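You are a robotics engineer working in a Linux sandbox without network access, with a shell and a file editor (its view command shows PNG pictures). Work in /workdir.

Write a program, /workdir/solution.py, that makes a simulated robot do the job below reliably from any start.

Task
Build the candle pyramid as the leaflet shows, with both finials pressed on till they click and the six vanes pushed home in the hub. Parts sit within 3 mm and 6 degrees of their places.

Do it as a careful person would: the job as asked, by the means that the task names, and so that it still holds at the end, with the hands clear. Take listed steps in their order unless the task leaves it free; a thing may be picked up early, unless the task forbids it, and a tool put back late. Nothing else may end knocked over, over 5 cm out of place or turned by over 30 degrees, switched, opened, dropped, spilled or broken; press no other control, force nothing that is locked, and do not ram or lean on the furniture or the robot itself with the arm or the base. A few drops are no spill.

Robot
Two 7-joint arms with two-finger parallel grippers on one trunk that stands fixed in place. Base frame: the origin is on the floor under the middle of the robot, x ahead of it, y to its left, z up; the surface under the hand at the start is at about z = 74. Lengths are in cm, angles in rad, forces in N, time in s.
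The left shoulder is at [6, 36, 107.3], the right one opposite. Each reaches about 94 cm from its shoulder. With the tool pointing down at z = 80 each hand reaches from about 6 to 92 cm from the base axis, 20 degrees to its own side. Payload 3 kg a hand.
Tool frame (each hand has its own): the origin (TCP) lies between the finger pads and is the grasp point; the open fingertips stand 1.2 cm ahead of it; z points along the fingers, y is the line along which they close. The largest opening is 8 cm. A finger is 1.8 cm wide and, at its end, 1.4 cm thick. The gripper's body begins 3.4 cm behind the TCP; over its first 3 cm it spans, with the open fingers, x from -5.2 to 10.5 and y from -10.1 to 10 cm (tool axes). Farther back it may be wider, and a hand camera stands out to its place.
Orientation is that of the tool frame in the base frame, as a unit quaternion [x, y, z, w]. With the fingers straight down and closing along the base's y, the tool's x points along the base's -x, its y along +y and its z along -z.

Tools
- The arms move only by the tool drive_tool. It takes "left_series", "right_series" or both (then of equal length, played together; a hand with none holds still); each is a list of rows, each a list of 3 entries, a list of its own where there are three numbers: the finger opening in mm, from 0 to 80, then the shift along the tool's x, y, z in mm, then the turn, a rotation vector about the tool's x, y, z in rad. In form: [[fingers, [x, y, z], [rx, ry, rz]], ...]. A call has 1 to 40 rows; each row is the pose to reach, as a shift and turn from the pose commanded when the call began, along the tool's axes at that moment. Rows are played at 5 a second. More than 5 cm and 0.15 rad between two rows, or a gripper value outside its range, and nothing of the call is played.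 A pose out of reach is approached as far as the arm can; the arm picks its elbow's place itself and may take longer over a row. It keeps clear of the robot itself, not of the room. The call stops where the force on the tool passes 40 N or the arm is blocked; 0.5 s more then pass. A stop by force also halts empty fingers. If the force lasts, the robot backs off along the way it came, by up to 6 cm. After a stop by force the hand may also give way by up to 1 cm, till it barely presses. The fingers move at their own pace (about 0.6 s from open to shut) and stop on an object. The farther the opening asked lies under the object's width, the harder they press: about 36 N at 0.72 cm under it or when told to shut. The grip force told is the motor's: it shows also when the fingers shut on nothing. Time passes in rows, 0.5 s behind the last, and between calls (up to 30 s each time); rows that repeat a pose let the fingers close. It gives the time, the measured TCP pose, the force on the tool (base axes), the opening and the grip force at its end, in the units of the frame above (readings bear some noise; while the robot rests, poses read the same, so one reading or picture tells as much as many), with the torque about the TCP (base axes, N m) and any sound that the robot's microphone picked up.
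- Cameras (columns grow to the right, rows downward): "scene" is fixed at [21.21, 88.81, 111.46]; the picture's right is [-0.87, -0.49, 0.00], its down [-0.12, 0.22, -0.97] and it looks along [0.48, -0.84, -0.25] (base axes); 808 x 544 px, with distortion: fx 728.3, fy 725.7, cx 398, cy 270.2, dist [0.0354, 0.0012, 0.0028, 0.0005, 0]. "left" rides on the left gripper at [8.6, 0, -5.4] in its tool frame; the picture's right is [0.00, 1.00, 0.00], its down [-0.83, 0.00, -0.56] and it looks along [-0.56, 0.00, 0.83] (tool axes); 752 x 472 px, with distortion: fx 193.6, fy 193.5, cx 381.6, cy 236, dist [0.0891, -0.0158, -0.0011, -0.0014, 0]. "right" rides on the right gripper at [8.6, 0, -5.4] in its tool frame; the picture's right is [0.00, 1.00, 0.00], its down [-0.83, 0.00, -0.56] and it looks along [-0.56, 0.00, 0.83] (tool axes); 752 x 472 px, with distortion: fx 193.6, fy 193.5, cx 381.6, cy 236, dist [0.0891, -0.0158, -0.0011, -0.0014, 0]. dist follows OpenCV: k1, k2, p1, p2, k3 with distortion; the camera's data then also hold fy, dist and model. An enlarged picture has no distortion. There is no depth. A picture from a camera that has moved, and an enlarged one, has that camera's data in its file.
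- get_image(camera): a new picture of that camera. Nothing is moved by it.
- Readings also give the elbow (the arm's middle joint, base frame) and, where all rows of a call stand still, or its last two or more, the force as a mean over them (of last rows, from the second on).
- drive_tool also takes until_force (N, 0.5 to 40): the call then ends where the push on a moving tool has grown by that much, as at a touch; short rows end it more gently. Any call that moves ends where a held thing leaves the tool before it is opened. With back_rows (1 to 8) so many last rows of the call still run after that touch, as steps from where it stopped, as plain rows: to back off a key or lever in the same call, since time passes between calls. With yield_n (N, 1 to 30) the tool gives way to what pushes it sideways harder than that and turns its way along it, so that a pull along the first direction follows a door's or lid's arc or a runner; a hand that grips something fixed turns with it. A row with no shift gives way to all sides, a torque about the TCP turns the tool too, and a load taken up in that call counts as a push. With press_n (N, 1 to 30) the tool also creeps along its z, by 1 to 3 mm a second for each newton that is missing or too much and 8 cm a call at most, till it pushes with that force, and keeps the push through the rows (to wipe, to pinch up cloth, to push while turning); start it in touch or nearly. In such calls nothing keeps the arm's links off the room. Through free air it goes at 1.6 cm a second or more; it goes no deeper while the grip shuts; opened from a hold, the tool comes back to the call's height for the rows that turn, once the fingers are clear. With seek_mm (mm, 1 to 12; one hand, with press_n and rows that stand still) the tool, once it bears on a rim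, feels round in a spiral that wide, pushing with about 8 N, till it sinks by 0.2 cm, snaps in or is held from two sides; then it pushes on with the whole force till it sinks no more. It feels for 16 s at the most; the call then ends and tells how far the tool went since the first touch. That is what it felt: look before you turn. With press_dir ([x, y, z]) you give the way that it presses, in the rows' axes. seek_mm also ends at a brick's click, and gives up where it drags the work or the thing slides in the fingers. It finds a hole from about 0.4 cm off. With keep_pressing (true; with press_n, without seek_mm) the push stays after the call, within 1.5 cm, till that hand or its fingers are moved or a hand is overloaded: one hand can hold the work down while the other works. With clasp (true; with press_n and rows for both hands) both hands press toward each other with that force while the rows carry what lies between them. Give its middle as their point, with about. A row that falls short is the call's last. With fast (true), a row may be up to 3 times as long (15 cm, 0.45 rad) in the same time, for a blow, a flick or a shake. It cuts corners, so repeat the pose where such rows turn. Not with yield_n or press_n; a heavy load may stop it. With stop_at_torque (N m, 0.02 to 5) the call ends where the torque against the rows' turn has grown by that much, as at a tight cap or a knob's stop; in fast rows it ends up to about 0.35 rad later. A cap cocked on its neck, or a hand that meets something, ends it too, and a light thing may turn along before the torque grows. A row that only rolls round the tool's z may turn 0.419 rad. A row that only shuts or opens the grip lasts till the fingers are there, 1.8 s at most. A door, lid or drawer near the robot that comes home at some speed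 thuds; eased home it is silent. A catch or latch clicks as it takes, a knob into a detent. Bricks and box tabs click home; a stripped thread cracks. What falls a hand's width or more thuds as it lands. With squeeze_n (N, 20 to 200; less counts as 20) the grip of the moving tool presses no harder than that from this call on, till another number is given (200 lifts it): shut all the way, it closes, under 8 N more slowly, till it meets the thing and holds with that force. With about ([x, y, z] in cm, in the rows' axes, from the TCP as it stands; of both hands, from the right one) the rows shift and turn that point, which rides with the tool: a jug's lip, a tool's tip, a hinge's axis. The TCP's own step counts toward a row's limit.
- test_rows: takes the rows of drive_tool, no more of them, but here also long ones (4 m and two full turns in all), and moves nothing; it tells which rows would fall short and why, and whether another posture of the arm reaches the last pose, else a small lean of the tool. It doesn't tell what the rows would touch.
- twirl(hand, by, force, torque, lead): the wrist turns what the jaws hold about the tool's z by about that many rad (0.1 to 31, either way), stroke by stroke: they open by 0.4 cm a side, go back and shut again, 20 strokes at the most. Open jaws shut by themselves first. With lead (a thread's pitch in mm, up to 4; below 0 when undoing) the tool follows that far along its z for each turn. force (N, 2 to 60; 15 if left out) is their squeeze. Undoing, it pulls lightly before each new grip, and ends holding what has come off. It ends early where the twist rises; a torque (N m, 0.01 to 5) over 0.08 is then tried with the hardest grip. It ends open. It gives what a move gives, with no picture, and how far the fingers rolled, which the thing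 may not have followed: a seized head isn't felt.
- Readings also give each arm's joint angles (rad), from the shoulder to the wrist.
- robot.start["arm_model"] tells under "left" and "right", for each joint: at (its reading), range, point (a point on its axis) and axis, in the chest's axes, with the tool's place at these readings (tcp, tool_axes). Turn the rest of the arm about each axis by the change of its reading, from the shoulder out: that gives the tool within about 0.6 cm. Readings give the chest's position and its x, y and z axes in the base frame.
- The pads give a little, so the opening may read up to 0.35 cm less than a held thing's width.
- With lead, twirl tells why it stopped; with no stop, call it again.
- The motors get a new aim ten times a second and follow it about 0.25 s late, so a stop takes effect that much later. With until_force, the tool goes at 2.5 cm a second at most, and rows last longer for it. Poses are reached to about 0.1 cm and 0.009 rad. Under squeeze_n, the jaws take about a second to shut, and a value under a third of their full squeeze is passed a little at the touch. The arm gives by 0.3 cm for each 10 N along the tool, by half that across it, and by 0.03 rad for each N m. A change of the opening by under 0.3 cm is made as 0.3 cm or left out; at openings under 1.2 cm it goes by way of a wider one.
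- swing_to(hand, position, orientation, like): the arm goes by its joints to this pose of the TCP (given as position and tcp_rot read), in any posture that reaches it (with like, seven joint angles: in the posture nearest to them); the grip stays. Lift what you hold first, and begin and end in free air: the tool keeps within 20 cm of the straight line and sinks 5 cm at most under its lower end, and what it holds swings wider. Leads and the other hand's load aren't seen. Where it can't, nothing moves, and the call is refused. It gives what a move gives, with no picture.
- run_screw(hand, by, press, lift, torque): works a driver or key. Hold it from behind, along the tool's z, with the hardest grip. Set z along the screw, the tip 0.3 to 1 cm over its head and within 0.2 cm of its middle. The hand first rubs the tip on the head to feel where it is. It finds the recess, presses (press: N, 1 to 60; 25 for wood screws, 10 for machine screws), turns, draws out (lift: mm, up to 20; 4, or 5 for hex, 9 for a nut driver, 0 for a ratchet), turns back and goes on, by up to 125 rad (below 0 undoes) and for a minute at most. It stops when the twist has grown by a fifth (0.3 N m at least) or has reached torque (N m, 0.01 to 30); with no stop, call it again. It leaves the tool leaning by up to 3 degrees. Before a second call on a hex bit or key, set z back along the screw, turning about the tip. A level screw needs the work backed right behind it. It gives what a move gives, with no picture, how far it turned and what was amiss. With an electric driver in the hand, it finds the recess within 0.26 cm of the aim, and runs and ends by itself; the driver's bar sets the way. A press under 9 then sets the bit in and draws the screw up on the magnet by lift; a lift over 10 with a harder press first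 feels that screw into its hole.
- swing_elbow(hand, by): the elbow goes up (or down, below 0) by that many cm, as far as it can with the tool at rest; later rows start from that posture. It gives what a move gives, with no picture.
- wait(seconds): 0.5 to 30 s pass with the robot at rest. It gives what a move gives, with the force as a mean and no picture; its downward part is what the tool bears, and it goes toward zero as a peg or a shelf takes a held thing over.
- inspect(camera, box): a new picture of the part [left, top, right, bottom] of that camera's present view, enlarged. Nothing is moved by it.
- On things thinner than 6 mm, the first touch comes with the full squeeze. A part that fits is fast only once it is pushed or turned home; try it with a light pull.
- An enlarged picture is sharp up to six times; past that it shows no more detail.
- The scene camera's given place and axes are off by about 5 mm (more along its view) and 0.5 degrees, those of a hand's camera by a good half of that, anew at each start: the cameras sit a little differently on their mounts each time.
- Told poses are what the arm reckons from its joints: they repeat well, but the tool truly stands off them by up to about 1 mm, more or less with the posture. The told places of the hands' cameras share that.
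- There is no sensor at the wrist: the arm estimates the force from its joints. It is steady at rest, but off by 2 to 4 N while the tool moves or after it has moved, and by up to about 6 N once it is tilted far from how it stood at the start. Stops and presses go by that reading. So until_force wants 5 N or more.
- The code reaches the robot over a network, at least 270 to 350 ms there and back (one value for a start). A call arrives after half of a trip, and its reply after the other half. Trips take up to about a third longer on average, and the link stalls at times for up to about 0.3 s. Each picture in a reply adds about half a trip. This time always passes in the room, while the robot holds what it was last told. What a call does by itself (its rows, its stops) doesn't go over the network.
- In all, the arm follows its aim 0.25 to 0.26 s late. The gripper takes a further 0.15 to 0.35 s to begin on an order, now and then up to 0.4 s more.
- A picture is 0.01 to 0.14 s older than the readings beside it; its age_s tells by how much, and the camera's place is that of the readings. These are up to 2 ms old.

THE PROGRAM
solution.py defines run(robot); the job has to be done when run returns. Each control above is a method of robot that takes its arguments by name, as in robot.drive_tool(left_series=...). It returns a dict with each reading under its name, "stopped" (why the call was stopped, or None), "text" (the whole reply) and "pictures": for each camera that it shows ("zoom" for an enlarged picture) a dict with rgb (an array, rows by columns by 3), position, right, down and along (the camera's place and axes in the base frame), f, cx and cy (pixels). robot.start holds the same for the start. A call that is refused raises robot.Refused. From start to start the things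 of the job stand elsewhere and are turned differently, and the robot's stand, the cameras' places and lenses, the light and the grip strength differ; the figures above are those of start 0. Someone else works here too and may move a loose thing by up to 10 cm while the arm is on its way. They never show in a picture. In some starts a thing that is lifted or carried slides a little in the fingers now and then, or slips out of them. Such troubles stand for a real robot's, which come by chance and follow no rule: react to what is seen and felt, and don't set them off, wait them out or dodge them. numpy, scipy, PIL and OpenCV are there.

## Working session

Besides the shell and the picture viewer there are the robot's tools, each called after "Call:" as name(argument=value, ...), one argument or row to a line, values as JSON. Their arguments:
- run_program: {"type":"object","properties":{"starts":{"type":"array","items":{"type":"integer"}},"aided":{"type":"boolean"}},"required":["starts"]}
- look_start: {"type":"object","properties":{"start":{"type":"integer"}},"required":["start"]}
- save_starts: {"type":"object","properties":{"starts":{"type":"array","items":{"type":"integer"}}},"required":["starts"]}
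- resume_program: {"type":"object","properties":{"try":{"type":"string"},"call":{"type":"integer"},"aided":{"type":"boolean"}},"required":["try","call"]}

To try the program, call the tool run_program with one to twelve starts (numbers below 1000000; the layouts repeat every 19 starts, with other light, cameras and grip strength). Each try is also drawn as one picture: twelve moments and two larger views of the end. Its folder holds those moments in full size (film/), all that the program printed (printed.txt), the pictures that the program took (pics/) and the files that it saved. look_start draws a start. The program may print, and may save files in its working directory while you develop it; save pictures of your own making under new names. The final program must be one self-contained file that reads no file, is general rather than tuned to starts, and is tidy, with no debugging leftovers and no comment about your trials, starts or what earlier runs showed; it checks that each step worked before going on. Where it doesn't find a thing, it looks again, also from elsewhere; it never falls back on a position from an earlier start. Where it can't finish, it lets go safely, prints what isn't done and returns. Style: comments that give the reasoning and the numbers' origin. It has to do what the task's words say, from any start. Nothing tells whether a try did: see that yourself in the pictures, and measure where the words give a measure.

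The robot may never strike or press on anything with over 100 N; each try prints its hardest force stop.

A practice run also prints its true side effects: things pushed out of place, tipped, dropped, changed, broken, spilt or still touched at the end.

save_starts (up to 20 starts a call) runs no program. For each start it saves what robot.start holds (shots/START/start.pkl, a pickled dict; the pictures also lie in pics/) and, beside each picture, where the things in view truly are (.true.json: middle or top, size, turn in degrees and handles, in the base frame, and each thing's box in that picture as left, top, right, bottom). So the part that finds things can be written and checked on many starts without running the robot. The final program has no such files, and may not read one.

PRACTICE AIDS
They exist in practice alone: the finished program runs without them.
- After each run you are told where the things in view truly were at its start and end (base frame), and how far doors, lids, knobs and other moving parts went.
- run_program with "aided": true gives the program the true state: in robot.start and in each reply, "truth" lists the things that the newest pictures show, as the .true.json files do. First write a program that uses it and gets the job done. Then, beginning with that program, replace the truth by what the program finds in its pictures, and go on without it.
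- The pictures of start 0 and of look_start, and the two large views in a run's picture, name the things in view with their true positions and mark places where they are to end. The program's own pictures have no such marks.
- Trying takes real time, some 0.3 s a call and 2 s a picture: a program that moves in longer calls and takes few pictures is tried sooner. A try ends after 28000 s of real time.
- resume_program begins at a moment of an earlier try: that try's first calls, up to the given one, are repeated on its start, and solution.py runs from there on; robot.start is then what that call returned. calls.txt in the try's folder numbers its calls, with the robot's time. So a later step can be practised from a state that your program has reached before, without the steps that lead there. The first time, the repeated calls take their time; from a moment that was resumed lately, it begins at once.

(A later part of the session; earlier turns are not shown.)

```bash
cd /workdir; cat src/a_core.py src/b_shape.py src/c_parts.py
```

```text
"""Builds the candle pyramid in the order of its leaflet.

Every part has a measured model. Wide pictures from both hands show roughly where the parts lie;
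before each grasp and each insertion the models are fitted to the edges in an enlarged picture.
Grasps are chosen so that the hand reaches, and is clear, both where the part lies and where it goes.
Lengths are in cm, forces in N, angles in degrees unless a name or comment says otherwise.
"""
import collections
import functools
import itertools
import time

import cv2
import numpy as np
from scipy import ndimage
from scipy.spatial import cKDTree
from scipy.spatial.transform import Rotation

TABLE = 74.0  # height of the table top, as the task gives it
HANDS = ("left", "right")
OTHER = {"left": "right", "right": "left"}
SIDE = {"left": 1, "right": -1}
X, Y, Z = np.eye(3)


class Trouble(Exception):
    """A step did not go as it should; the text says what was seen or felt."""


class NoWay(Trouble):
    """No way is known to do a step; nothing has been touched."""


class Blocked(NoWay):
    """An arm cannot get to one pose; another may do."""


# ---------------------------------------------------------------- poses (4 x 4 matrices)

def norm(v):
    return np.linalg.norm(v, axis=-1)


def unit(v):
    v = np.asarray(v, float)
    return v / np.maximum(norm(v), 1e-12)[..., None]


def frame(place=(0, 0, 0), axes=np.eye(3)):
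    pose = np.eye(4)
    pose[:3, :3], pose[:3, 3] = axes, place
    return pose


def shift(x=0.0, y=0.0, z=0.0):
    return frame((x, y, z))


def turn(axis, degrees):
    return frame(axes=Rotation.from_rotvec(unit(axis) * np.radians(degrees)).as_matrix())


def inverse(pose):
    return frame(-pose[:3, :3].T @ pose[:3, 3], pose[:3, :3].T)


def apply(pose, points):
    return np.asarray(points, float) @ pose[:3, :3].T + pose[:3, 3]


def motion(six):
    """The pose made of a shift and a rotation vector (rad)."""
    return frame(six[:3], Rotation.from_rotvec(six[3:]).as_matrix())


def remoteness(a, b):
    """How far apart two poses are, counting a turn by what it moves at 5 cm."""
    return norm(difference(a, b) * (1, 1, 1, 5, 5, 5))


def difference(start, end):
    """Shift and rotation vector (rad) from one pose to another, in the first one's axes."""
    step = inverse(start) @ end
    return np.r_[step[:3, 3], Rotation.from_matrix(step[:3, :3]).as_rotvec()]


def angle(a, b):
    return np.degrees(np.arccos(np.clip(unit(a) @ unit(b), -1, 1)))


def bearing(v):
    return np.degrees(np.arctan2(v[1], v[0]))


def swing(a, b):
    """The least turn that takes direction a to direction b."""
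    axis = np.cross(a, b)
    if norm(axis) < 1e-9:
        axis = np.cross(a, X if abs(unit(a)[0]) < 0.9 else Y)
    return turn(axis, angle(a, b))


def about(point, pose):
    """The same turn, made about a point."""
    return frame(point) @ pose @ frame(-np.asarray(point, float))


DOWN = turn(Y, 180)  # fingers straight down, closing along y, the camera on the robot's side


# ---------------------------------------------------------------- models of the things

def thinned(points, cell):
    """Indices that keep one point in each cell of a grid."""
    return np.sort(np.unique(np.floor(points / cell).astype(int), axis=0, return_index=True)[1])


class Solid:
    """A piece given by (station, half-width) along its z: round, or flat if it has a thickness."""

    def __init__(self, outline, place=np.eye(4), thickness=None):
        self.outline, self.place, self.thickness = outline, place, thickness
        self.stations, self.widths = np.array(outline, float).T
        if thickness:
            ring = np.array([(1, 1), (-1, 1), (-1, -1), (1, -1)])
            scale = np.c_[self.widths, np.full(len(outline), thickness / 2)]
        else:
            around = np.linspace(0, 2 * np.pi, 48, endpoint=False)
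            ring, scale = np.c_[np.cos(around), np.sin(around)], np.c_[self.widths, self.widths]
        scale = np.vstack([(0, 0), scale, (0, 0)])  # the empty first and last ring close the ends
        height = np.r_[self.stations[0], self.stations, self.stations[-1]]
        rings = np.dstack([scale[:, None] * ring, np.repeat(height[:, None], len(ring), 1)])
        self.low, self.high = rings.min((0, 1)), rings.max((0, 1))
        self.rings = apply(place, rings)
        beside = np.roll(self.rings, -1, 1)
        self.normals = unit(np.cross(beside[1:] - self.rings[:-1], self.rings[1:] - beside[:-1]))

    def edges(self):
        """Ends of all the mesh's edges, with the normals of the two faces that meet in each."""
        rings, normals = self.rings, self.normals
        across = rings[1:-1], np.roll(rings, -1, 1)[1:-1], normals[:-1], normals[1:]
        along = rings[1:-2], rings[2:-1], np.roll(normals, 1, 1)[1:-1], normals[1:-1]
        return [np.vstack([a.reshape(-1, 3), b.reshape(-1, 3)]) for a, b in zip(across, along)]

    def skin(self, spacing):
        """Points all over the surface, and their normals."""
        points, normals = [], []
        for lower, upper, normal in zip(self.rings[:-1], self.rings[1:], self.normals):
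            length = norm(upper - lower).max()
            for ring in np.linspace(lower, upper, int(length / spacing) + 2):
                side = np.roll(ring, -1, 0) - ring
                for share in np.linspace(0, 1, int(norm(side).max() / spacing) + 1, endpoint=False):
                    points.append(ring + share * side)
                    normals.append(normal)
        return np.vstack(points), np.vstack(normals)

    def holds(self, points, margin=0.0):
        """Which points (in the piece's own axes) lie inside it, grown by the margin."""
        x, y, z = np.moveaxis(points, -1, 0)
        inside = (z > self.stations[0] - margin) & (z < self.stations[-1] + margin)
        width = np.interp(z, self.stations, self.widths) + margin
        if self.thickness:
            return inside & (abs(x) < width) & (abs(y) < self.thickness / 2 + margin)
        return inside & (np.hypot(x, y) < width)

    def hides(self, points, eye):
        """Which points the piece hides from the eye (both in the model's axes)."""
        back = inverse(self.place)
        points, ray = apply(back, points), apply(back, eye) - apply(back, points)
        ray[ray == 0] = 1e-9
        a, b = (self.low - points) / ray, (self.high - points) / ray
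        enter, leave = np.minimum(a, b).max(1).clip(0), np.maximum(a, b).min(1).clip(None, 1)
        hidden = enter < leave
        steps = np.linspace(enter[hidden], leave[hidden], 40, axis=1)[..., None]
        hidden[hidden] = self.holds(points[hidden, None] + steps * ray[hidden, None], -0.03).any(1)
        return hidden


def slab(outline, bottom, top, y=0.0):
    """A flat piece that lies along x."""
    return Solid(outline, frame((0, y, (bottom + top) / 2), np.c_[Y, Z, X]), top - bottom)


def block(length, width, height, x=0.0):
    return slab([(x - length / 2, width / 2), (x + length / 2, width / 2)], 0, height)


def circle(centre, radius):
    """The rim of a hole that opens upward, as (corners, normal)."""
    around = np.linspace(0, 2 * np.pi, 25)[:, None]
    return centre + radius * (np.cos(around) * X + np.sin(around) * Y), Z


class Model:
    """Solids and marks (lines on their faces) of one kind of thing."""

    def __init__(self, name, colour, solids, marks=(), spacing=0.1, period=0, dark=False):
        self.name, self.colour, self.solids, self.marks = name, colour, solids, marks
        self.spacing = spacing
        self.dark = dark  # whether its marks, which run counter-clockwise, are sure to be dark inside
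        self.period = period  # it looks the same again after this turn about z; 0: after any
        self.round = not any(solid.thickness for solid in solids)
        edges = [solid.edges() for solid in solids]
        edges += [[line[:-1], line[1:]] + [np.tile(normal, (len(line) - 1, 1))] * 2
                  for line, normal in marks]
        start, end, left, right = (np.vstack(column) for column in zip(*edges))
        mark = np.arange(len(start)) >= sum(len(e[0]) for e in edges[:len(solids)])
        counts = np.ceil(norm(end - start) / spacing).astype(int)
        edge = np.repeat(np.arange(len(start)), counts)
        share = np.concatenate([(np.arange(n) + 0.5) / n for n in counts if n])
        self.points = start[edge] + share[:, None] * (end - start)[edge]
        self.tangents, self.mark = unit(end - start)[edge], mark[edge]
        self.left, self.right = left[edge], right[edge]
        self.inward = np.cross(self.left, self.tangents) * (self.mark & dark)[:, None]
        # Faces that meet at over 45 degrees differ enough in shade to show a line between them.
        self.crease = (self.left * self.right).sum(1) < 0.7
        if solids:
            skin, normals = (np.vstack(c) for c in zip(*(s.skin(2 * spacing) for s in solids)))
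            keep = thinned(skin, 3 * spacing)
            self.skin, self.normals = skin[keep], normals[keep]
            self.middle = (skin.min(0) + skin.max(0)) / 2
            self.radius = norm(skin - self.middle).max()

    def holds(self, points, margin=0.0):
        return np.any([s.holds(apply(inverse(s.place), points), margin) for s in self.solids], 0)

    def lines(self, eye):
        """Indices of the edge points that can show from the eye: outline, creases and marks."""
        sight = unit(eye - self.points)
        left, right = (self.left * sight).sum(1), (self.right * sight).sum(1)
        return np.flatnonzero((left * right < 0) | (left > 0) & self.crease | (left > 0.2) & self.mark)


class Thing:
    """A model at a pose in the base frame."""

    def __init__(self, model, pose):
        self.model, self.pose = model, pose
        self.seat = None  # the thing it has been fitted to
        self.sure = True  # False while only wide pictures speak for it, and not beyond doubt
        self.clicked = False

    @property
    def middle(self):
        return apply(self.pose, self.model.middle)

    @property
    def skin(self):
        return apply(self.pose, self.model.skin)

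    @property
    def bottom(self):
        return apply(self.pose, self.model.points)[:, 2].min()

    def hides(self, points, eye):
        ray = unit(points - eye)
        offset = self.middle - eye
        hidden = norm(np.cross(ray, offset)) < self.model.radius
        if hidden.any():
            back = inverse(self.pose)
            local = apply(back, points[hidden])
            hidden[hidden] = np.any([s.hides(local, apply(back, eye)) for s in self.model.solids], 0)
        return hidden


def united(thing, riders):
    """A thing and those fitted to it, as one."""
    model, back = thing.model, inverse(thing.pose)
    if riders:
        solids = [Solid(s.outline, back @ rider.pose @ s.place, s.thickness)
                  for rider in riders for s in rider.model.solids]
        model = Model(model.name, model.colour, model.solids + solids, model.marks, model.spacing,
                      model.period, model.dark)
    return Thing(model, thing.pose)


def slot_rim(slot):
    """The mouth of a slot, 1.05 by 0.35, on the hub's round side."""
    corners = [(0, 0.525 * u, 0.175 * v) for u, v in
               ((1, 1), (0, 1), (-1, 1), (-1, -1), (0, -1), (1, -1), (1, 1))]
    rim = apply(slot, corners)
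    outward = slot[:3, 0]
    return rim + outward * (HUB_RADIUS - norm(rim[:, :2]))[:, None], outward


# All sizes were measured by fitting these outlines to close pictures from several sides.
# A model's origin is under its lowest point, and its z points up as it stands in the pyramid.
CUPS = [turn(Z, a)[:3, 0] * 7.4 for a in (50, 130, 230, 310)]
POST_HOLES = [7 * X, -7 * X]
TREE_HOLES = [turn(Z, a)[:3, 0] * 3.35 for a in (0, 120, 240)]
HUB_RADIUS = 2.7
SLOTS = [turn(Z, a) @ shift(HUB_RADIUS, 0, 1.3) @ turn(Y, -8) @ turn(X, 30)  # x leads out of the mouth
         for a in range(0, 360, 60)]

BASE = Model(
    "base", "brown",
    [Solid([(0.6, 9.2), (0.95, 9.55), (1.8, 9.55), (2.4, 9.2)]), Solid([(2.4, 0.95), (2.9, 0.95)])]
    + [Solid([(2.4, 1.04), (3.64, 1.04), (3.76, 1.15), (3.8, 1.15)], frame(cup)) for cup in CUPS],
    [circle(cup + 3.8 * Z, 0.87) for cup in CUPS] + [circle(2.79 * Z, 0.31)]
    + [circle(hole + 2.28 * Z, 0.41) for hole in POST_HOLES], spacing=0.16, period=180)
TURNTABLE = Model(
    "turntable", "pale",
    [Solid([(0, 0.19), (0.15, 0.3), (1.6, 0.3), (1.6, 0.9), (1.9, 0.9)]),
     Solid([(1.9, 4.8), (2.08, 5), (2.72, 5), (2.9, 4.8)]),
     Solid([(2.9, 0.61), (7.7, 0.61), (8.25, 0.3), (16.55, 0.3), (16.7, 0.19)])],
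    [circle(hole + 2.78 * Z, 0.41) for hole in TREE_HOLES], period=120, dark=True)
TREE = Model("tree", "green", [Solid([
    (0, 0.22), (0.22, 0.4), (0.68, 0.4), (0.68, 0.7), (1.1, 0.7), (1.29, 1.19), (2.3, 1.14),
    (2.79, 0.64), (2.99, 0.95), (3.39, 0.82), (3.97, 0.49), (4.17, 0.7), (4.66, 0.68),
    (5.26, 0.43), (5.6, 0.08)])])
CANDLE = Model("candle", "red", [Solid([(0, 0.57), (0.15, 0.69), (5.15, 0.69), (5.8, 0.3)])])
POST = Model("post", "pale", [Solid([
    (0, 0.27), (0.16, 0.4), (1.3, 0.4), (1.3, 0.85), (2.16, 0.85), (2.59, 0.55), (3.33, 0.71),
    (4.33, 0.91), (6.03, 0.75), (9.12, 0.52), (9.55, 0.72), (9.81, 0.8), (10.06, 0.74),
    (10.52, 0.54), (11.12, 0.8), (11.8, 0.8), (11.8, 0.4), (13.86, 0.4), (14.1, 0.22)])])
CROSSBAR = Model(
    "crossbar", "brown",
    [slab([(-8.3, 0.37), (-7.98, 0.88), (-7.4, 1.08), (7.4, 1.08), (7.98, 0.88), (8.3, 0.37)], 0, 1.35)],
    [circle(hole + 1.23 * Z, 0.42) for hole in POST_HOLES] + [circle(1.23 * Z, 0.34)], period=180)
FINIAL = Model("finial", "pale", [Solid([(0, 0.79), (0.26, 0.88), (1.19, 0.87), (2.02, 0.1)])])
HUB = Model(
    "hub", "brown",
    [Solid([(0, 2.5), (0.2, HUB_RADIUS), (2.2, HUB_RADIUS), (2.4, 2.4), (2.6, 0.8), (3, 0.02)])],
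    [slot_rim(slot) for slot in SLOTS], period=60, dark=True)
VANE = Model("vane", "pale", [slab(  # the origin is at the tip of its tang
    [(0, 0.34), (0.25, 0.49), (2, 0.49), (4, 1.34), (7.8, 1.44), (8.6, 1.1), (9, 0.39)],
    -0.145, 0.145)], period=360)

# What the parts come on, and the leaflet on its prop: the hands have to keep clear of these.
CANDLE_RACK = Model("candle rack", "pale", [block(9.5, 22, 2)], spacing=0.2, period=180)
POST_RACK = Model("post rack", "pale", [block(4.5, 26, 2.75)], spacing=0.2, period=180)
RAILS = Model("vane rails", "pale",
              [block(0.8, 30, 1.2, -2), block(0.8, 30, 1.2, 2), block(3.2, 30, 0.3)],
              spacing=0.15, period=180)
LEAFLET = Model("leaflet", "white", [Solid([(0, 13.8), (26.6, 0.1)], thickness=42)], spacing=0.4,
                period=180)

FIXTURES = {CANDLE_RACK: CANDLE, POST_RACK: POST, RAILS: VANE, LEAFLET: None}  # and what each bears
KIT = {BASE: 1, TURNTABLE: 1, POST: 2, VANE: 6, CROSSBAR: 1, HUB: 1, TREE: 3, CANDLE: 4, FINIAL: 2}

# Tilts (about y) in which each part comes to rest, and the heights of what it may stand on:
# the table, the bottom of a rack's hole or the rails.
RESTS = {
    TURNTABLE: [(0, 0), (22, 0), (0, 1.2), (22, 0.8), (109, 0)],
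    TREE: [(0, 0), (103, 0)],
    CANDLE: [(0, 0.8), (0, 0), (90, 0)],
    POST: [(0, 1.5), (0, 0), (90, 0)],
    FINIAL: [(0, 0), (90, 0), (133, 0)],
    HUB: [(0, 0), (90, 0), (180, 0)],
    VANE: [(0, 1.2), (0, 0), (14, 0), (-14, 0)],
}
LEDGES = (2.4, 2, 1.2, 4.2)  # where else a fallen part may lie: base, candle rack, rails, turntable


def tilts(model):
    return list(dict.fromkeys(tilt for tilt, _ in RESTS.get(model, [(0, 0)])))


def resting(model, tilt, floor=0.0):
    """The pose of a model at rest at the origin of the table."""
    pose = turn(Y, tilt)
    lowest = 0 if tilt == 0 and model is not VANE else apply(pose, model.points)[:, 2].min()
    return shift(z=TABLE + floor - lowest) @ pose
```

```bash
cd /workdir; cat src/d_view.py src/e_survey.py
```

```text
# ---------------------------------------------------------------- fitting models to pictures

class View:
    """An undistorted picture and the pose of the camera that took it."""

    def __init__(self, picture, pose):
        self.rgb, self.pose = np.asarray(picture["rgb"]), pose
        self.f, self.centre = picture["f"], np.array([picture["cx"], picture["cy"]], float)
        self.height, self.width = self.rgb.shape[:2]
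        self.blind = np.zeros((self.height, self.width), bool)  # where the robot is in the way
        self.hands = []  # the same for a close picture: the grippers as they stood
        # The root evens out contrast between light and shade; the blur takes the grain away.
        self.tones = cv2.GaussianBlur(np.sqrt(self.rgb.astype(np.float32) / 255), (0, 0), 0.8)

    @property
    def eye(self):
        return self.pose[:3, 3]

    def project(self, points):
        local = (points - self.eye) @ self.pose[:3, :3]
        depth = np.maximum(local[..., 2], 1e-3)
        return self.centre + self.f * local[..., :2] / depth[..., None], depth

    def cells(self, pixels):
        """Row and column indices of pixels, and which of them are in plain view."""
        u, v = np.moveaxis(np.round(pixels).clip(-1, 1e4).astype(int), -1, 0)
        index = v.clip(0, self.height - 1), u.clip(0, self.width - 1)
        inside = (u > 1) & (u < self.width - 2) & (v > 1) & (v < self.height - 2)
        return index, inside & ~self.blind[index]

    def across(self, points, tangents):
        """Directions in the picture that stand square on these edges."""
        along = self.project(points + 0.01 * tangents)[0] - self.project(points)[0]
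        return unit(along)[..., ::-1] * (1, -1)

    def lines(self, thing, others):
        """Indices of those edge points of a thing that nothing hides, a few pixels apart."""
        model = thing.model
        shown = model.lines(apply(inverse(thing.pose), self.eye))
        pixels, _ = self.project(apply(thing.pose, model.points[shown]))
        seen = self.cells(pixels)[1]
        shown = shown[seen][thinned(pixels[seen], 2.5)]
        shown = shown[::len(shown) // 700 + 1]
        for other in [thing] * bool(model.solids) + [o for o in others if o is not thing] + self.hands:
            # A mark may lie a little under its face, so it is tested from 0.3 cm above.
            raised = model.points[shown] + 0.3 * model.left[shown] * model.mark[shown, None]
            shown = shown[~other.hides(apply(thing.pose, raised), self.eye)]
        return shown

    def match(self, thing, reach, others):
        """Looks for the thing's edges, up to reach (cm) across where its pose puts them.

        Gives the model's points, the normals and the pixels found, and how clear each edge was.
        """
        model, shown = thing.model, self.lines(thing, others)
        if not len(shown):
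            return np.zeros((0, 3)), np.zeros((0, 2)), np.zeros((0, 2)), np.zeros(0)
        points = apply(thing.pose, model.points[shown])
        pixels, depth = self.project(points)
        normals = self.across(points, model.tangents[shown] @ thing.pose[:3, :3].T)
        along = normals[:, ::-1] * (-1, 1)
        span = max(reach * self.f / np.median(depth), 2.0)
        step = max(0.5, span / 40)
        offsets = step * np.arange(-int(span / step) - 3, int(span / step) + 4)
        strip = 0
        for aside in (-1.2, 0, 1.2):  # a mean along the edge tells it from grain
            grid = ((pixels + aside * along)[:, None] + offsets[:, None] * normals[:, None])
            grid = grid.astype(np.float32)
            strip = strip + cv2.remap(self.tones, grid[..., 0], grid[..., 1], cv2.INTER_CUBIC,
                                      borderMode=cv2.BORDER_REPLICATE) / 3
        rise = strip[:, 4:] - strip[:, :-4]
        # A hole is dark inside, which tells its rim from that of the peg which is held before it.
        inward = self.project(points + 0.01 * model.inward[shown] @ thing.pose[:3, :3].T)[0] - pixels
        slope = norm(rise) * (rise.sum(-1) * (inward * normals).sum(1)[:, None] <= 0)
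        before, peak, after = slope[:, :-2], slope[:, 1:-1], slope[:, 2:]
        offsets = offsets[3:-3]
        merit = peak * ((peak >= before) & (peak > after)) * np.exp(-(offsets / span) ** 2)
        rows, best = np.arange(len(shown)), merit.argmax(1)
        before, peak, after = before[rows, best], peak[rows, best], after[rows, best]
        between = 0.5 * (before - after) / np.minimum(before - 2 * peak + after, -1e-6)
        found = pixels + (offsets[best] + step * between.clip(-1, 1))[:, None] * normals
        # Grain makes slopes of about 0.01; an edge of 0.06 is beyond doubt.
        clarity = ((peak - 0.015) / 0.045).clip(0, 1) * (merit[rows, best] > 0)
        return model.points[shown], normals, found, clarity * self.cells(found)[1]


def fit(thing, views, spread, reach, others=(), pivot=None):
    """Moves a thing till its edges lie on those of the views; gives the share of them that do.

    spread says how far the present pose may be off along and about (degrees) the axes of pivot,
    which by default are the base frame's, at the thing's origin.
    """
    pivot = frame(thing.pose[:3, 3]) if pivot is None else pivot
    local, before = inverse(pivot) @ thing.pose, thing.pose
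    prior = 1 / np.r_[spread[:3], np.radians(spread[3:])] ** 2
    total, share = np.zeros(6), 0.0
    for span in np.r_[np.geomspace(reach, 0.06, 3 + int(5 * reach)), 0.06]:
        matches = [view.match(thing, span, others) for view in views]
        if sum(m[3].sum() for m in matches) < 12:
            return 0.0
        clarity = np.concatenate([m[3] for m in matches])
        for _ in range(4):
            misses, slopes, grains = [], [], []
            for view, (points, normals, found, _) in zip(views, matches):
                points = apply(thing.pose, points)
                pixels, depth = view.project(points)
                misses.append(((found - pixels) * normals).sum(1) * depth / view.f)
                across = np.c_[normals, -((pixels - view.centre) * normals).sum(1) / view.f]
                across = across @ view.pose[:3, :3].T @ pivot[:3, :3]
                slopes.append(np.c_[across, np.cross(apply(inverse(pivot), points) - total[:3], across)])
                grains.append(np.hypot(0.6 * depth / view.f, 0.015))  # of the picture and the model
            miss, slope, grain = np.concatenate(misses), np.vstack(slopes), np.concatenate(grains)
            scale = np.maximum(grain, span / 3)
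            weight = clarity / (1 + (miss / scale) ** 2) ** 2 / scale ** 2
            weight *= min(1, 60 / clarity.sum())  # neighbours on an edge err alike
            normal = slope.T @ (weight[:, None] * slope) + np.diag(prior)
            change = np.linalg.solve(normal, slope.T @ (weight * miss) - prior * total)
            spun = Rotation.from_rotvec(change[3:]) * Rotation.from_rotvec(total[3:])
            total = np.r_[total[:3] + change[:3], spun.as_rotvec()]
            thing.pose = pivot @ motion(total) @ local
        share = np.mean((clarity > 0.2) & (abs(miss) < 1.7 * grain))
    if not thing.model.period:  # its turn about its own axis does not show, so it stays as it was
        thing.pose = frame(thing.pose[:3, 3], (swing(before[:3, 2], thing.pose[:3, 2]) @ before)[:3, :3])
    return share


def best_fit(thing, starts, enough, views, *how):
    """Fits from one starting pose after another, till a share is enough; gives the best share."""
    best = -1.0
    for start in starts:
        trial = Thing(thing.model, start)
        share = fit(trial, views, *how)
        if share > best + 0.04:  # shares scatter by that much, and the earlier starts are likelier
            best, thing.pose = share, trial.pose
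        if best > enough:
            break
    return best


def darkness(thing, view, others):
    """How well the holes of a thing lie on dark spots: about 0.5 for each, and below 0 on plain wood."""
    model, shown = thing.model, view.lines(thing, others)
    shown = shown[model.mark[shown]]
    points, inward = model.points[shown], model.inward[shown]
    facing = (model.left[shown] * unit(apply(inverse(thing.pose), view.eye) - points)).sum(1)
    inside, seen = view.cells(view.project(apply(thing.pose, points + 0.13 * inward))[0])
    outside, seen_too = view.cells(view.project(apply(thing.pose, points - 0.2 * inward))[0])
    drop = (view.tones[outside] - view.tones[inside]).mean(1).clip(-0.05, 0.1)
    return ((drop - 0.025) * (facing - 0.3).clip(0) * (seen & seen_too)).sum()


def edginess(thing, views, poses, step, others=(), marks=False):
    """How much edge a thing would have under it at each of these poses, about step (cm) apart."""
    model, poses = thing.model, np.array(poses)
    turns, score = poses[:, :3, :3].transpose(0, 2, 1), np.zeros(len(poses))
    for view in views:
        shown = np.flatnonzero(model.mark) if marks else view.lines(thing, others)
        shown = shown[::len(shown) // 150 + 1]
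        if not len(shown):
            continue
        points = model.points[shown] @ turns + poses[:, None, :3, 3]
        pixels, depth = view.project(points)
        normals = view.across(points, model.tangents[shown] @ turns)
        blur = max(0.5 * step * view.f / np.median(depth), 0.7)
        soft = cv2.GaussianBlur(view.tones, (0, 0), min(blur, 20))
        ahead, seen = view.cells(pixels + 1.5 * blur * normals)
        behind, seen_too = view.cells(pixels - 1.5 * blur * normals)
        if marks:
            seen &= (model.left[shown] @ turns * unit(view.eye - points)).sum(-1) > 0.2
        contrast = norm(soft[ahead] - soft[behind]).clip(0, 0.15) - 0.03
        score += (contrast * (seen & seen_too)).mean(1)
    return score


def scan(thing, views, poses, *how, **options):
    """Gives a thing the one of these poses that has most edge under it; of equals, the nearest."""
    distances = norm(np.array(poses)[:, :3, 3] - thing.pose[:3, 3])
    thing.pose = poses[np.argmax(edginess(thing, views, poses, *how, **options) - 1e-3 * distances)]


def slide(thing, views, reach, step, others=(), pivot=np.eye(4)):
    """Tries a grid of shifts, up to reach along each axis of pivot."""
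    grid = itertools.product(*(step * np.arange(-int(r / step), int(r / step) + 1) for r in reach))
    scan(thing, views, [frame(pivot[:3, :3] @ g) @ thing.pose for g in grid], step, others)


def lean(thing, views, reach, centre, others=()):
    """Tries leaning a long thing about a point, by up to reach degrees to all sides."""
    length = norm(thing.skin - centre).max()
    steps = np.arange(-np.radians(reach), np.radians(reach), 0.5 / length)
    leans = [np.r_[0, 0, 0, thing.pose[:3, :2] @ pair] for pair in itertools.product(steps, steps)]
    scan(thing, views, [about(centre, motion(six)) @ thing.pose for six in leans], 0.5, others)


def spin(thing, views):
    """Finds how a round thing is turned about its axis, from its holes, cups or slots."""
    model = thing.model
    step = 0.15 / norm(model.points[model.mark, :2]).max()
    turns = np.arange(-model.period / 2, model.period / 2, np.degrees(step))
    scan(thing, views, [thing.pose @ turn(Z, a) for a in turns], 0.15, marks=True)


# ---------------------------------------------------------------- finding things in wide pictures

# Colours as (log red/green, log blue/green), less those of the table in the same camera, which
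# takes the cast of light and camera away. Each runs along a line from glare to shade.
COLOURS = {
    "table": [(-0.05, 0.06), (0.04, -0.05)],
    "white": [(0.11, -0.14), (0.14, -0.21)],
    "pale": [(0.18, -0.31), (0.33, -0.57)],
    "brown": [(0.37, -0.29), (0.6, -0.58)],
    "green": [(-0.17, -0.32), (-0.42, -0.55)],
    "red": [(0.85, -0.45), (1.45, -0.33)],
}
MUTE = len(COLOURS)  # a pixel that has no vote


def chroma(view):
    logs = np.log(cv2.GaussianBlur(view.rgb.astype(np.float32), (0, 0), 0.6) + 6)
    return logs[..., [0, 2]] - logs[..., [1]]


def table_chroma(views):
    """The table's colour: it fills most of the plane in front of the robot, and is the bluest."""
    plane = np.array(list(itertools.product(range(38, 90), range(-50, 50), [TABLE])), float)
    samples = []
    for view in views:
        index, seen = view.cells(view.project(plane)[0])
        samples.append(chroma(view)[index][seen])
    samples = np.vstack(samples)
    return np.median(samples[samples[:, 1] > np.percentile(samples[:, 1], 40)], 0)


def classify(view, table):
    """For each pixel, the number of the nearest colour."""
    tint, distances = chroma(view) - np.float32(table), []
    for start, end in np.float32(list(COLOURS.values())):
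        share = ((tint - start) @ (end - start) / norm(end - start) ** 2).clip(0, 1)
        distances.append(norm(tint - start - share[..., None] * (end - start)))
    return np.where(view.blind, MUTE, np.argmin(distances, 0)).astype(np.uint8)


def seen_as(view, colour):
    """A view's colours in a search for this one: pale wood looks white where it is overexposed."""
    glare = (view.colours == list(COLOURS).index("white")) & (view.rgb[..., 0] > 245)
    return np.where(glare & (colour == "pale"), MUTE, view.colours)


def silhouette(view, points, size):
    """The pixels covered by balls of this radius (cm) about the points."""
    mask = np.zeros((view.height, view.width), np.uint8)
    pixels, depth = view.project(points)
    radii = size * view.f / depth + 1
    shown = (depth > 1) & (abs(pixels - view.centre).max(1) < view.width)
    for (u, v), radius in zip(np.round(pixels[shown]).astype(int).tolist(), radii[shown]):
        cv2.circle(mask, (u, v), round(radius), 1, -1)
    return mask > 0


class Votes:
    """Tells for each cell of the space over the table what share of the views show a colour there."""

    CELL = 0.5
    CORNER = np.array([20, -70, TABLE + 0.15])
    SHAPE = (192, 280, 32)

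    def __init__(self, views, area=None):
        self.views, self.pixels = views, []
        cells = (np.indices(self.SHAPE).reshape(3, -1).T * self.CELL + self.CORNER).astype(np.float32)
        for view in views:
            view.known = np.zeros_like(view.blind)
            (row, column), seen = view.cells(view.project(cells)[0])
            self.pixels.append(np.where(seen, row * view.width + column, -1).astype(np.int32))
        self.over_table = np.ones(self.SHAPE[:2] + (1,), bool)
        self.table = self.table_top() if area is None else area  # two corners of what is searched
        spots = cells.reshape(*self.SHAPE, 3)[:, :, :1, :2]
        self.over_table = ((spots >= self.table[0]) & (spots <= self.table[1])).all(-1)

    def table_top(self):
        top = self.share("table")[..., 0] > 0.5
        xs, ys = (np.flatnonzero(n > 0.2 * n.max()) for n in (top.sum(1), top.sum(0)))
        return np.array([(xs[0], ys[0]), (xs[-1], ys[-1])]) * self.CELL + self.CORNER[:2]

    def share(self, colour):
        """A cell needs three views to be placed in depth: two count for less, and one is no vote."""
        number = list(COLOURS).index(colour)
        ayes, votes = np.zeros((2, len(self.pixels[0])), np.uint8)
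        for view, pixels in zip(self.views, self.pixels):
            shown = np.where(view.known & (view.colours == number), MUTE, seen_as(view, colour))
            shown = np.append(shown, MUTE).astype(np.uint8)[pixels]
            ayes += shown == number
            votes += shown != MUTE
        ayes, votes = ayes.reshape(self.SHAPE), votes.reshape(self.SHAPE)
        return np.where(self.over_table & (votes > 1), ayes / np.float32(3).clip(votes), np.nan)

    def showing(self, thing):
        """The five nearest of the views that take a thing in."""
        views = [view for view in self.views if view.cells(view.project(thing.middle)[0])[1]]
        return sorted(views, key=lambda view: norm(view.eye - thing.middle))[:5]

    def claim(self, thing):
        """Marks the pixels that a known thing accounts for: they speak for no other."""
        for view in self.views:
            own = view.colours == list(COLOURS).index(thing.model.colour)
            if thing.model is LEAFLET:  # its print has all the colours of the parts
                own = view.colours != list(COLOURS).index("table")
            view.known |= own & silhouette(view, thing.skin, 2.2 * thing.model.spacing)

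    def guesses(self, share, model, rest, near):
        """Likely poses of a resting model, best first: its colour inside it and not round it."""
        inside, outside = (apply(rest, p) - self.CORNER * Z for p in template(model, rest))
        centre = inside[norm(inside - np.median(inside, 0)).argmin()]
        layer = int(np.clip(round(centre[2] / self.CELL), 0, self.SHAPE[2] - 1))
        spots = np.argwhere(ndimage.binary_dilation(share[..., layer] > 0.55, iterations=round(min(model.radius, 6))))
        if near is not None:
            spots = spots[norm(spots * self.CELL + self.CORNER[:2] - near[:2]) < model.radius]
        if not len(spots):
            return []
        spots, found = spots[thinned(spots, 1 + int(model.radius / 12))], []
        upright = abs(rest[2, 2]) > 0.999
        step = min(np.degrees(0.7 / norm((inside - centre)[:, :2]).max()), 20)
        turns = np.arange(0, model.period if upright else 360, step)
        if model is LEAFLET:
            turns = np.arange(-20, 20, step)  # it faces the robot
        for yaw in [0] if upright and model.round else turns:
            pose = turn(Z, yaw) @ frame(-centre * (1, 1, 0))
            score = self.mean(share, spots, apply(pose, inside), 0)
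            best = np.flatnonzero(score > 0.5)
            score = score[best] - self.mean(share, spots[best], apply(pose, outside), 1)
            order = np.argsort(-score)[:(score > 0.25).sum()]
            for i in order[thinned(spots[best[order]], 4)][:25] if len(order) else ():
                place = spots[best[i]] * self.CELL + self.CORNER[:2]
                found.append((score[i], shift(*place) @ pose @ rest))
        poses = [pose for _, pose in sorted(found, key=lambda guess: -guess[0])]
        return [p for p in poses if (np.diff([self.table[0], apply(p, model.middle)[:2], self.table[1]], axis=0) > 0).all()]

    def mean(self, share, spots, points, doubt):
        """The mean share at the points about each spot; where under half vote, doubt fills in."""
        cells = np.round(points / self.CELL).astype(int)
        x, y = ((spots[:, [i]] + cells[:, i]).clip(0, self.SHAPE[i] - 1) for i in (0, 1))
        votes = share[x, y, cells[:, 2].clip(0, self.SHAPE[2] - 1)]
        known = (~np.isnan(votes)).sum(1)
        lacking = (0.5 * len(points) - known).clip(0)
        return (np.nansum(votes, 1) + doubt * lacking) / (known + lacking)


def template(model, rest):
    """Points just inside a resting model's own colour, and points 0.8 cm beside it."""
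    skin, normals = model.skin, model.normals
    height, rise = apply(rest, skin)[:, 2] - TABLE, normals @ rest[2, :3]
    low = height < Votes.CELL * Votes.SHAPE[2]
    if model is TURNTABLE:
        low &= skin[:, 2] < 3  # the spindle is seen against the disc, so it tells nothing
    if model is LEAFLET:
        low &= (height < 1.5) & (skin[:, 0] < -8)  # only its foot is seen against the table
    inside = (skin - 0.2 * normals)[low & ((rise > -0.5) | (model is LEAFLET))]
    beside = unit(normals - rise[:, None] * rest[2, :3])
    outside = (skin + 0.8 * beside)[low & (abs(rise) < 0.6)]
    outside = outside[~model.holds(outside, 0.5)]
    return [points[::len(points) // 90 + 1] for points in (inside, outside)]


def agreement(thing, views):
    """The share of a thing's surface that has its colour; nil if known things account for that."""
    model, right, new = thing.model, [], 0
    points = apply(thing.pose, model.skin - 0.1 * model.normals)
    normals = model.normals @ thing.pose[:3, :3].T
    for view in views:
        index, seen = view.cells(view.project(points)[0])
        seen &= (normals * unit(view.eye - points)).sum(1) > 0.3
        shown = seen_as(view, model.colour)[index]
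        same, seen = shown == list(COLOURS).index(model.colour), seen & (shown != MUTE)
        right += list(same[seen & (same | ~view.known[index])])  # others may stand in front of it
        new += (seen & same & ~view.known[index]).sum()
    return np.mean(right) if new > (0.04 if model in FIXTURES else 0.2) * len(right) else 0.0


def looseness(thing):
    """How far the pose of a loose thing may differ from the rest that it was taken to have."""
    if abs(thing.pose[2, 2]) < 0.9995 or thing.model in (TURNTABLE, VANE):
        return 1, 1, 0.5, 8, 8, 10
    return 1, 1, 0.5 if thing.model in (CANDLE, POST) else 0.03, 0.5, 0.5, 10


def alike(model, a, b):
    """Whether two poses of a model are within reach of the same fit."""
    axis = 2 if model.round else 0
    turned = angle(a[:3, axis], b[:3, axis])
    if not model.round and model.period == 180:
        turned = min(turned, 180 - turned)
    return turned < 25 and norm(apply(a, model.middle) - apply(b, model.middle)) < 1 + model.radius / 6


def overlap(a, b):
    """Whether much of one thing lies in another (a candle in its rack has a fifth in it)."""
    if norm(a.middle - b.middle) > a.model.radius + b.model.radius:
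        return False
    return b.model.holds(apply(inverse(b.pose), a.skin)).mean() > (0.06 if a.model is b.model else 0.35)


def merit(thing, votes, things, itself=None):
    """Fits a guess, and tells how well edges and colour bear it out: over 0.7 is beyond doubt."""
    model, others = thing.model, [other for other in things if other is not itself]
    views = votes.showing(thing)
    if not views:
        return 0.0
    reach = (2, 5, 0) if model in FIXTURES else (1, 1, 0)
    slide(thing, views, reach, 0.33, others, turn(Z, bearing(thing.pose[:3, 0])))
    if model is TURNTABLE:
        lean(thing, views, 24, apply(thing.pose, 2.4 * Z), others)
    if model.round and model.period:
        spin(thing, views)
    return fit(thing, views, looseness(thing), 0.6, others) * agreement(thing, views) ** 0.5


def squared(thing):
    """The pose of a thing that stands about level, made exactly so: the fit tells height less well."""
    for tilt, floor in RESTS.get(thing.model, [(0, 0)]):
        rest = turn(Z, bearing(thing.pose[:3, 0])) @ resting(thing.model, tilt, floor)
        offset = thing.middle - apply(rest, thing.model.middle)
        if not tilt and angle(thing.pose[:3, 2], Z) < 6 and abs(offset[2]) < 0.65:
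            return shift(*offset[:2]) @ rest
    return thing.pose


def find(votes, model, count, things, near=None):
    """Adds up to count more of a model to things, trying its usual rests first."""
    share, sure, unsure = votes.share(model.colour), [], []
    # A finial is some ten pixels wide: how it lies is left to a closer look.
    usual = [(0, 0)] if model is FINIAL else RESTS.get(model, [(0, 0)])
    fallen = list(itertools.product(dict(usual), LEDGES)) if model in RESTS else []
    for rank, rest in enumerate(usual + fallen):
        if len(sure) == count or rank == len(usual) and len(sure + unsure) >= count:
            break
        guesses, tried = votes.guesses(share, model, resting(model, *rest), near), []
        if model is VANE and guesses:  # on rails of its own colour it is better told by its edges
            best = Thing(model, guesses[0])
            order = np.argsort(-edginess(best, votes.showing(best), guesses, 0.4))
            guesses = [pose for i, j in enumerate(order) for pose in (guesses[i], guesses[j])]
        for pose in guesses:
            thing = Thing(model, pose)
            if len(sure) == count or len(tried) > 6 + 3 * count:
                break
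            if any(alike(model, pose, other) for other in tried) or any(
                    model.holds(apply(inverse(other.pose), thing.middle), 1.2) for other in sure):
                continue
            tried.append(pose)
            score = merit(thing, votes, things)
            note("merit", thing, score)
            thing.sure = score > 0.7 and rank < len(usual) and model is not FINIAL or model in FIXTURES
            if any(overlap(thing, other) for other in things + sure):
                continue
            if score > 0.7:
                sure.append(thing)
            elif score > (0.3 if model is FINIAL else 0.42) or model in FIXTURES:
                unsure.append((score, thing))
    for _, thing in sorted(unsure, key=lambda pair: -pair[0]):
        if len(sure) < count and not any(overlap(thing, other) for other in sure):
            sure.append(thing)
    for thing in sure:
        thing.pose = squared(thing)
        things.append(thing)
        votes.claim(thing)


def lacking(things, model):
    return KIT.get(model, 1) - sum(thing.model is model for thing in things)


def find_all(votes, things):
    """Looks for whatever is not yet among the things; the easiest to tell come first."""
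    rails = [thing for thing in things if thing.model is RAILS]
    for thing in things:
        if thing not in rails:  # they would take most of a vane that lies on them for themselves
            votes.claim(thing)
    for model in (LEAFLET, BASE, CANDLE, TREE, CROSSBAR, HUB, POST, CANDLE_RACK, POST_RACK, TURNTABLE,
                  VANE, RAILS, FINIAL):
        borne = [thing.middle for thing in things if thing.model is FIXTURES.get(model)]
        if lacking(things, model):
            find(votes, model, lacking(things, model), things, np.median(borne, 0) if borne else None)
        elif model is RAILS:
            votes.claim(rails[0])
    for rack, part in itertools.product(things, things):
        if FIXTURES.get(rack.model) is part.model and part.model.round and part.pose[2, 2] > 0.999 \
                and rack.model.holds(apply(inverse(rack.pose), part.pose[:3, 3] + 0.2 * Z)):
            part.pose[2, 3] = TABLE + RESTS[part.model][0][1]  # it stands in a hole, not on the table
```

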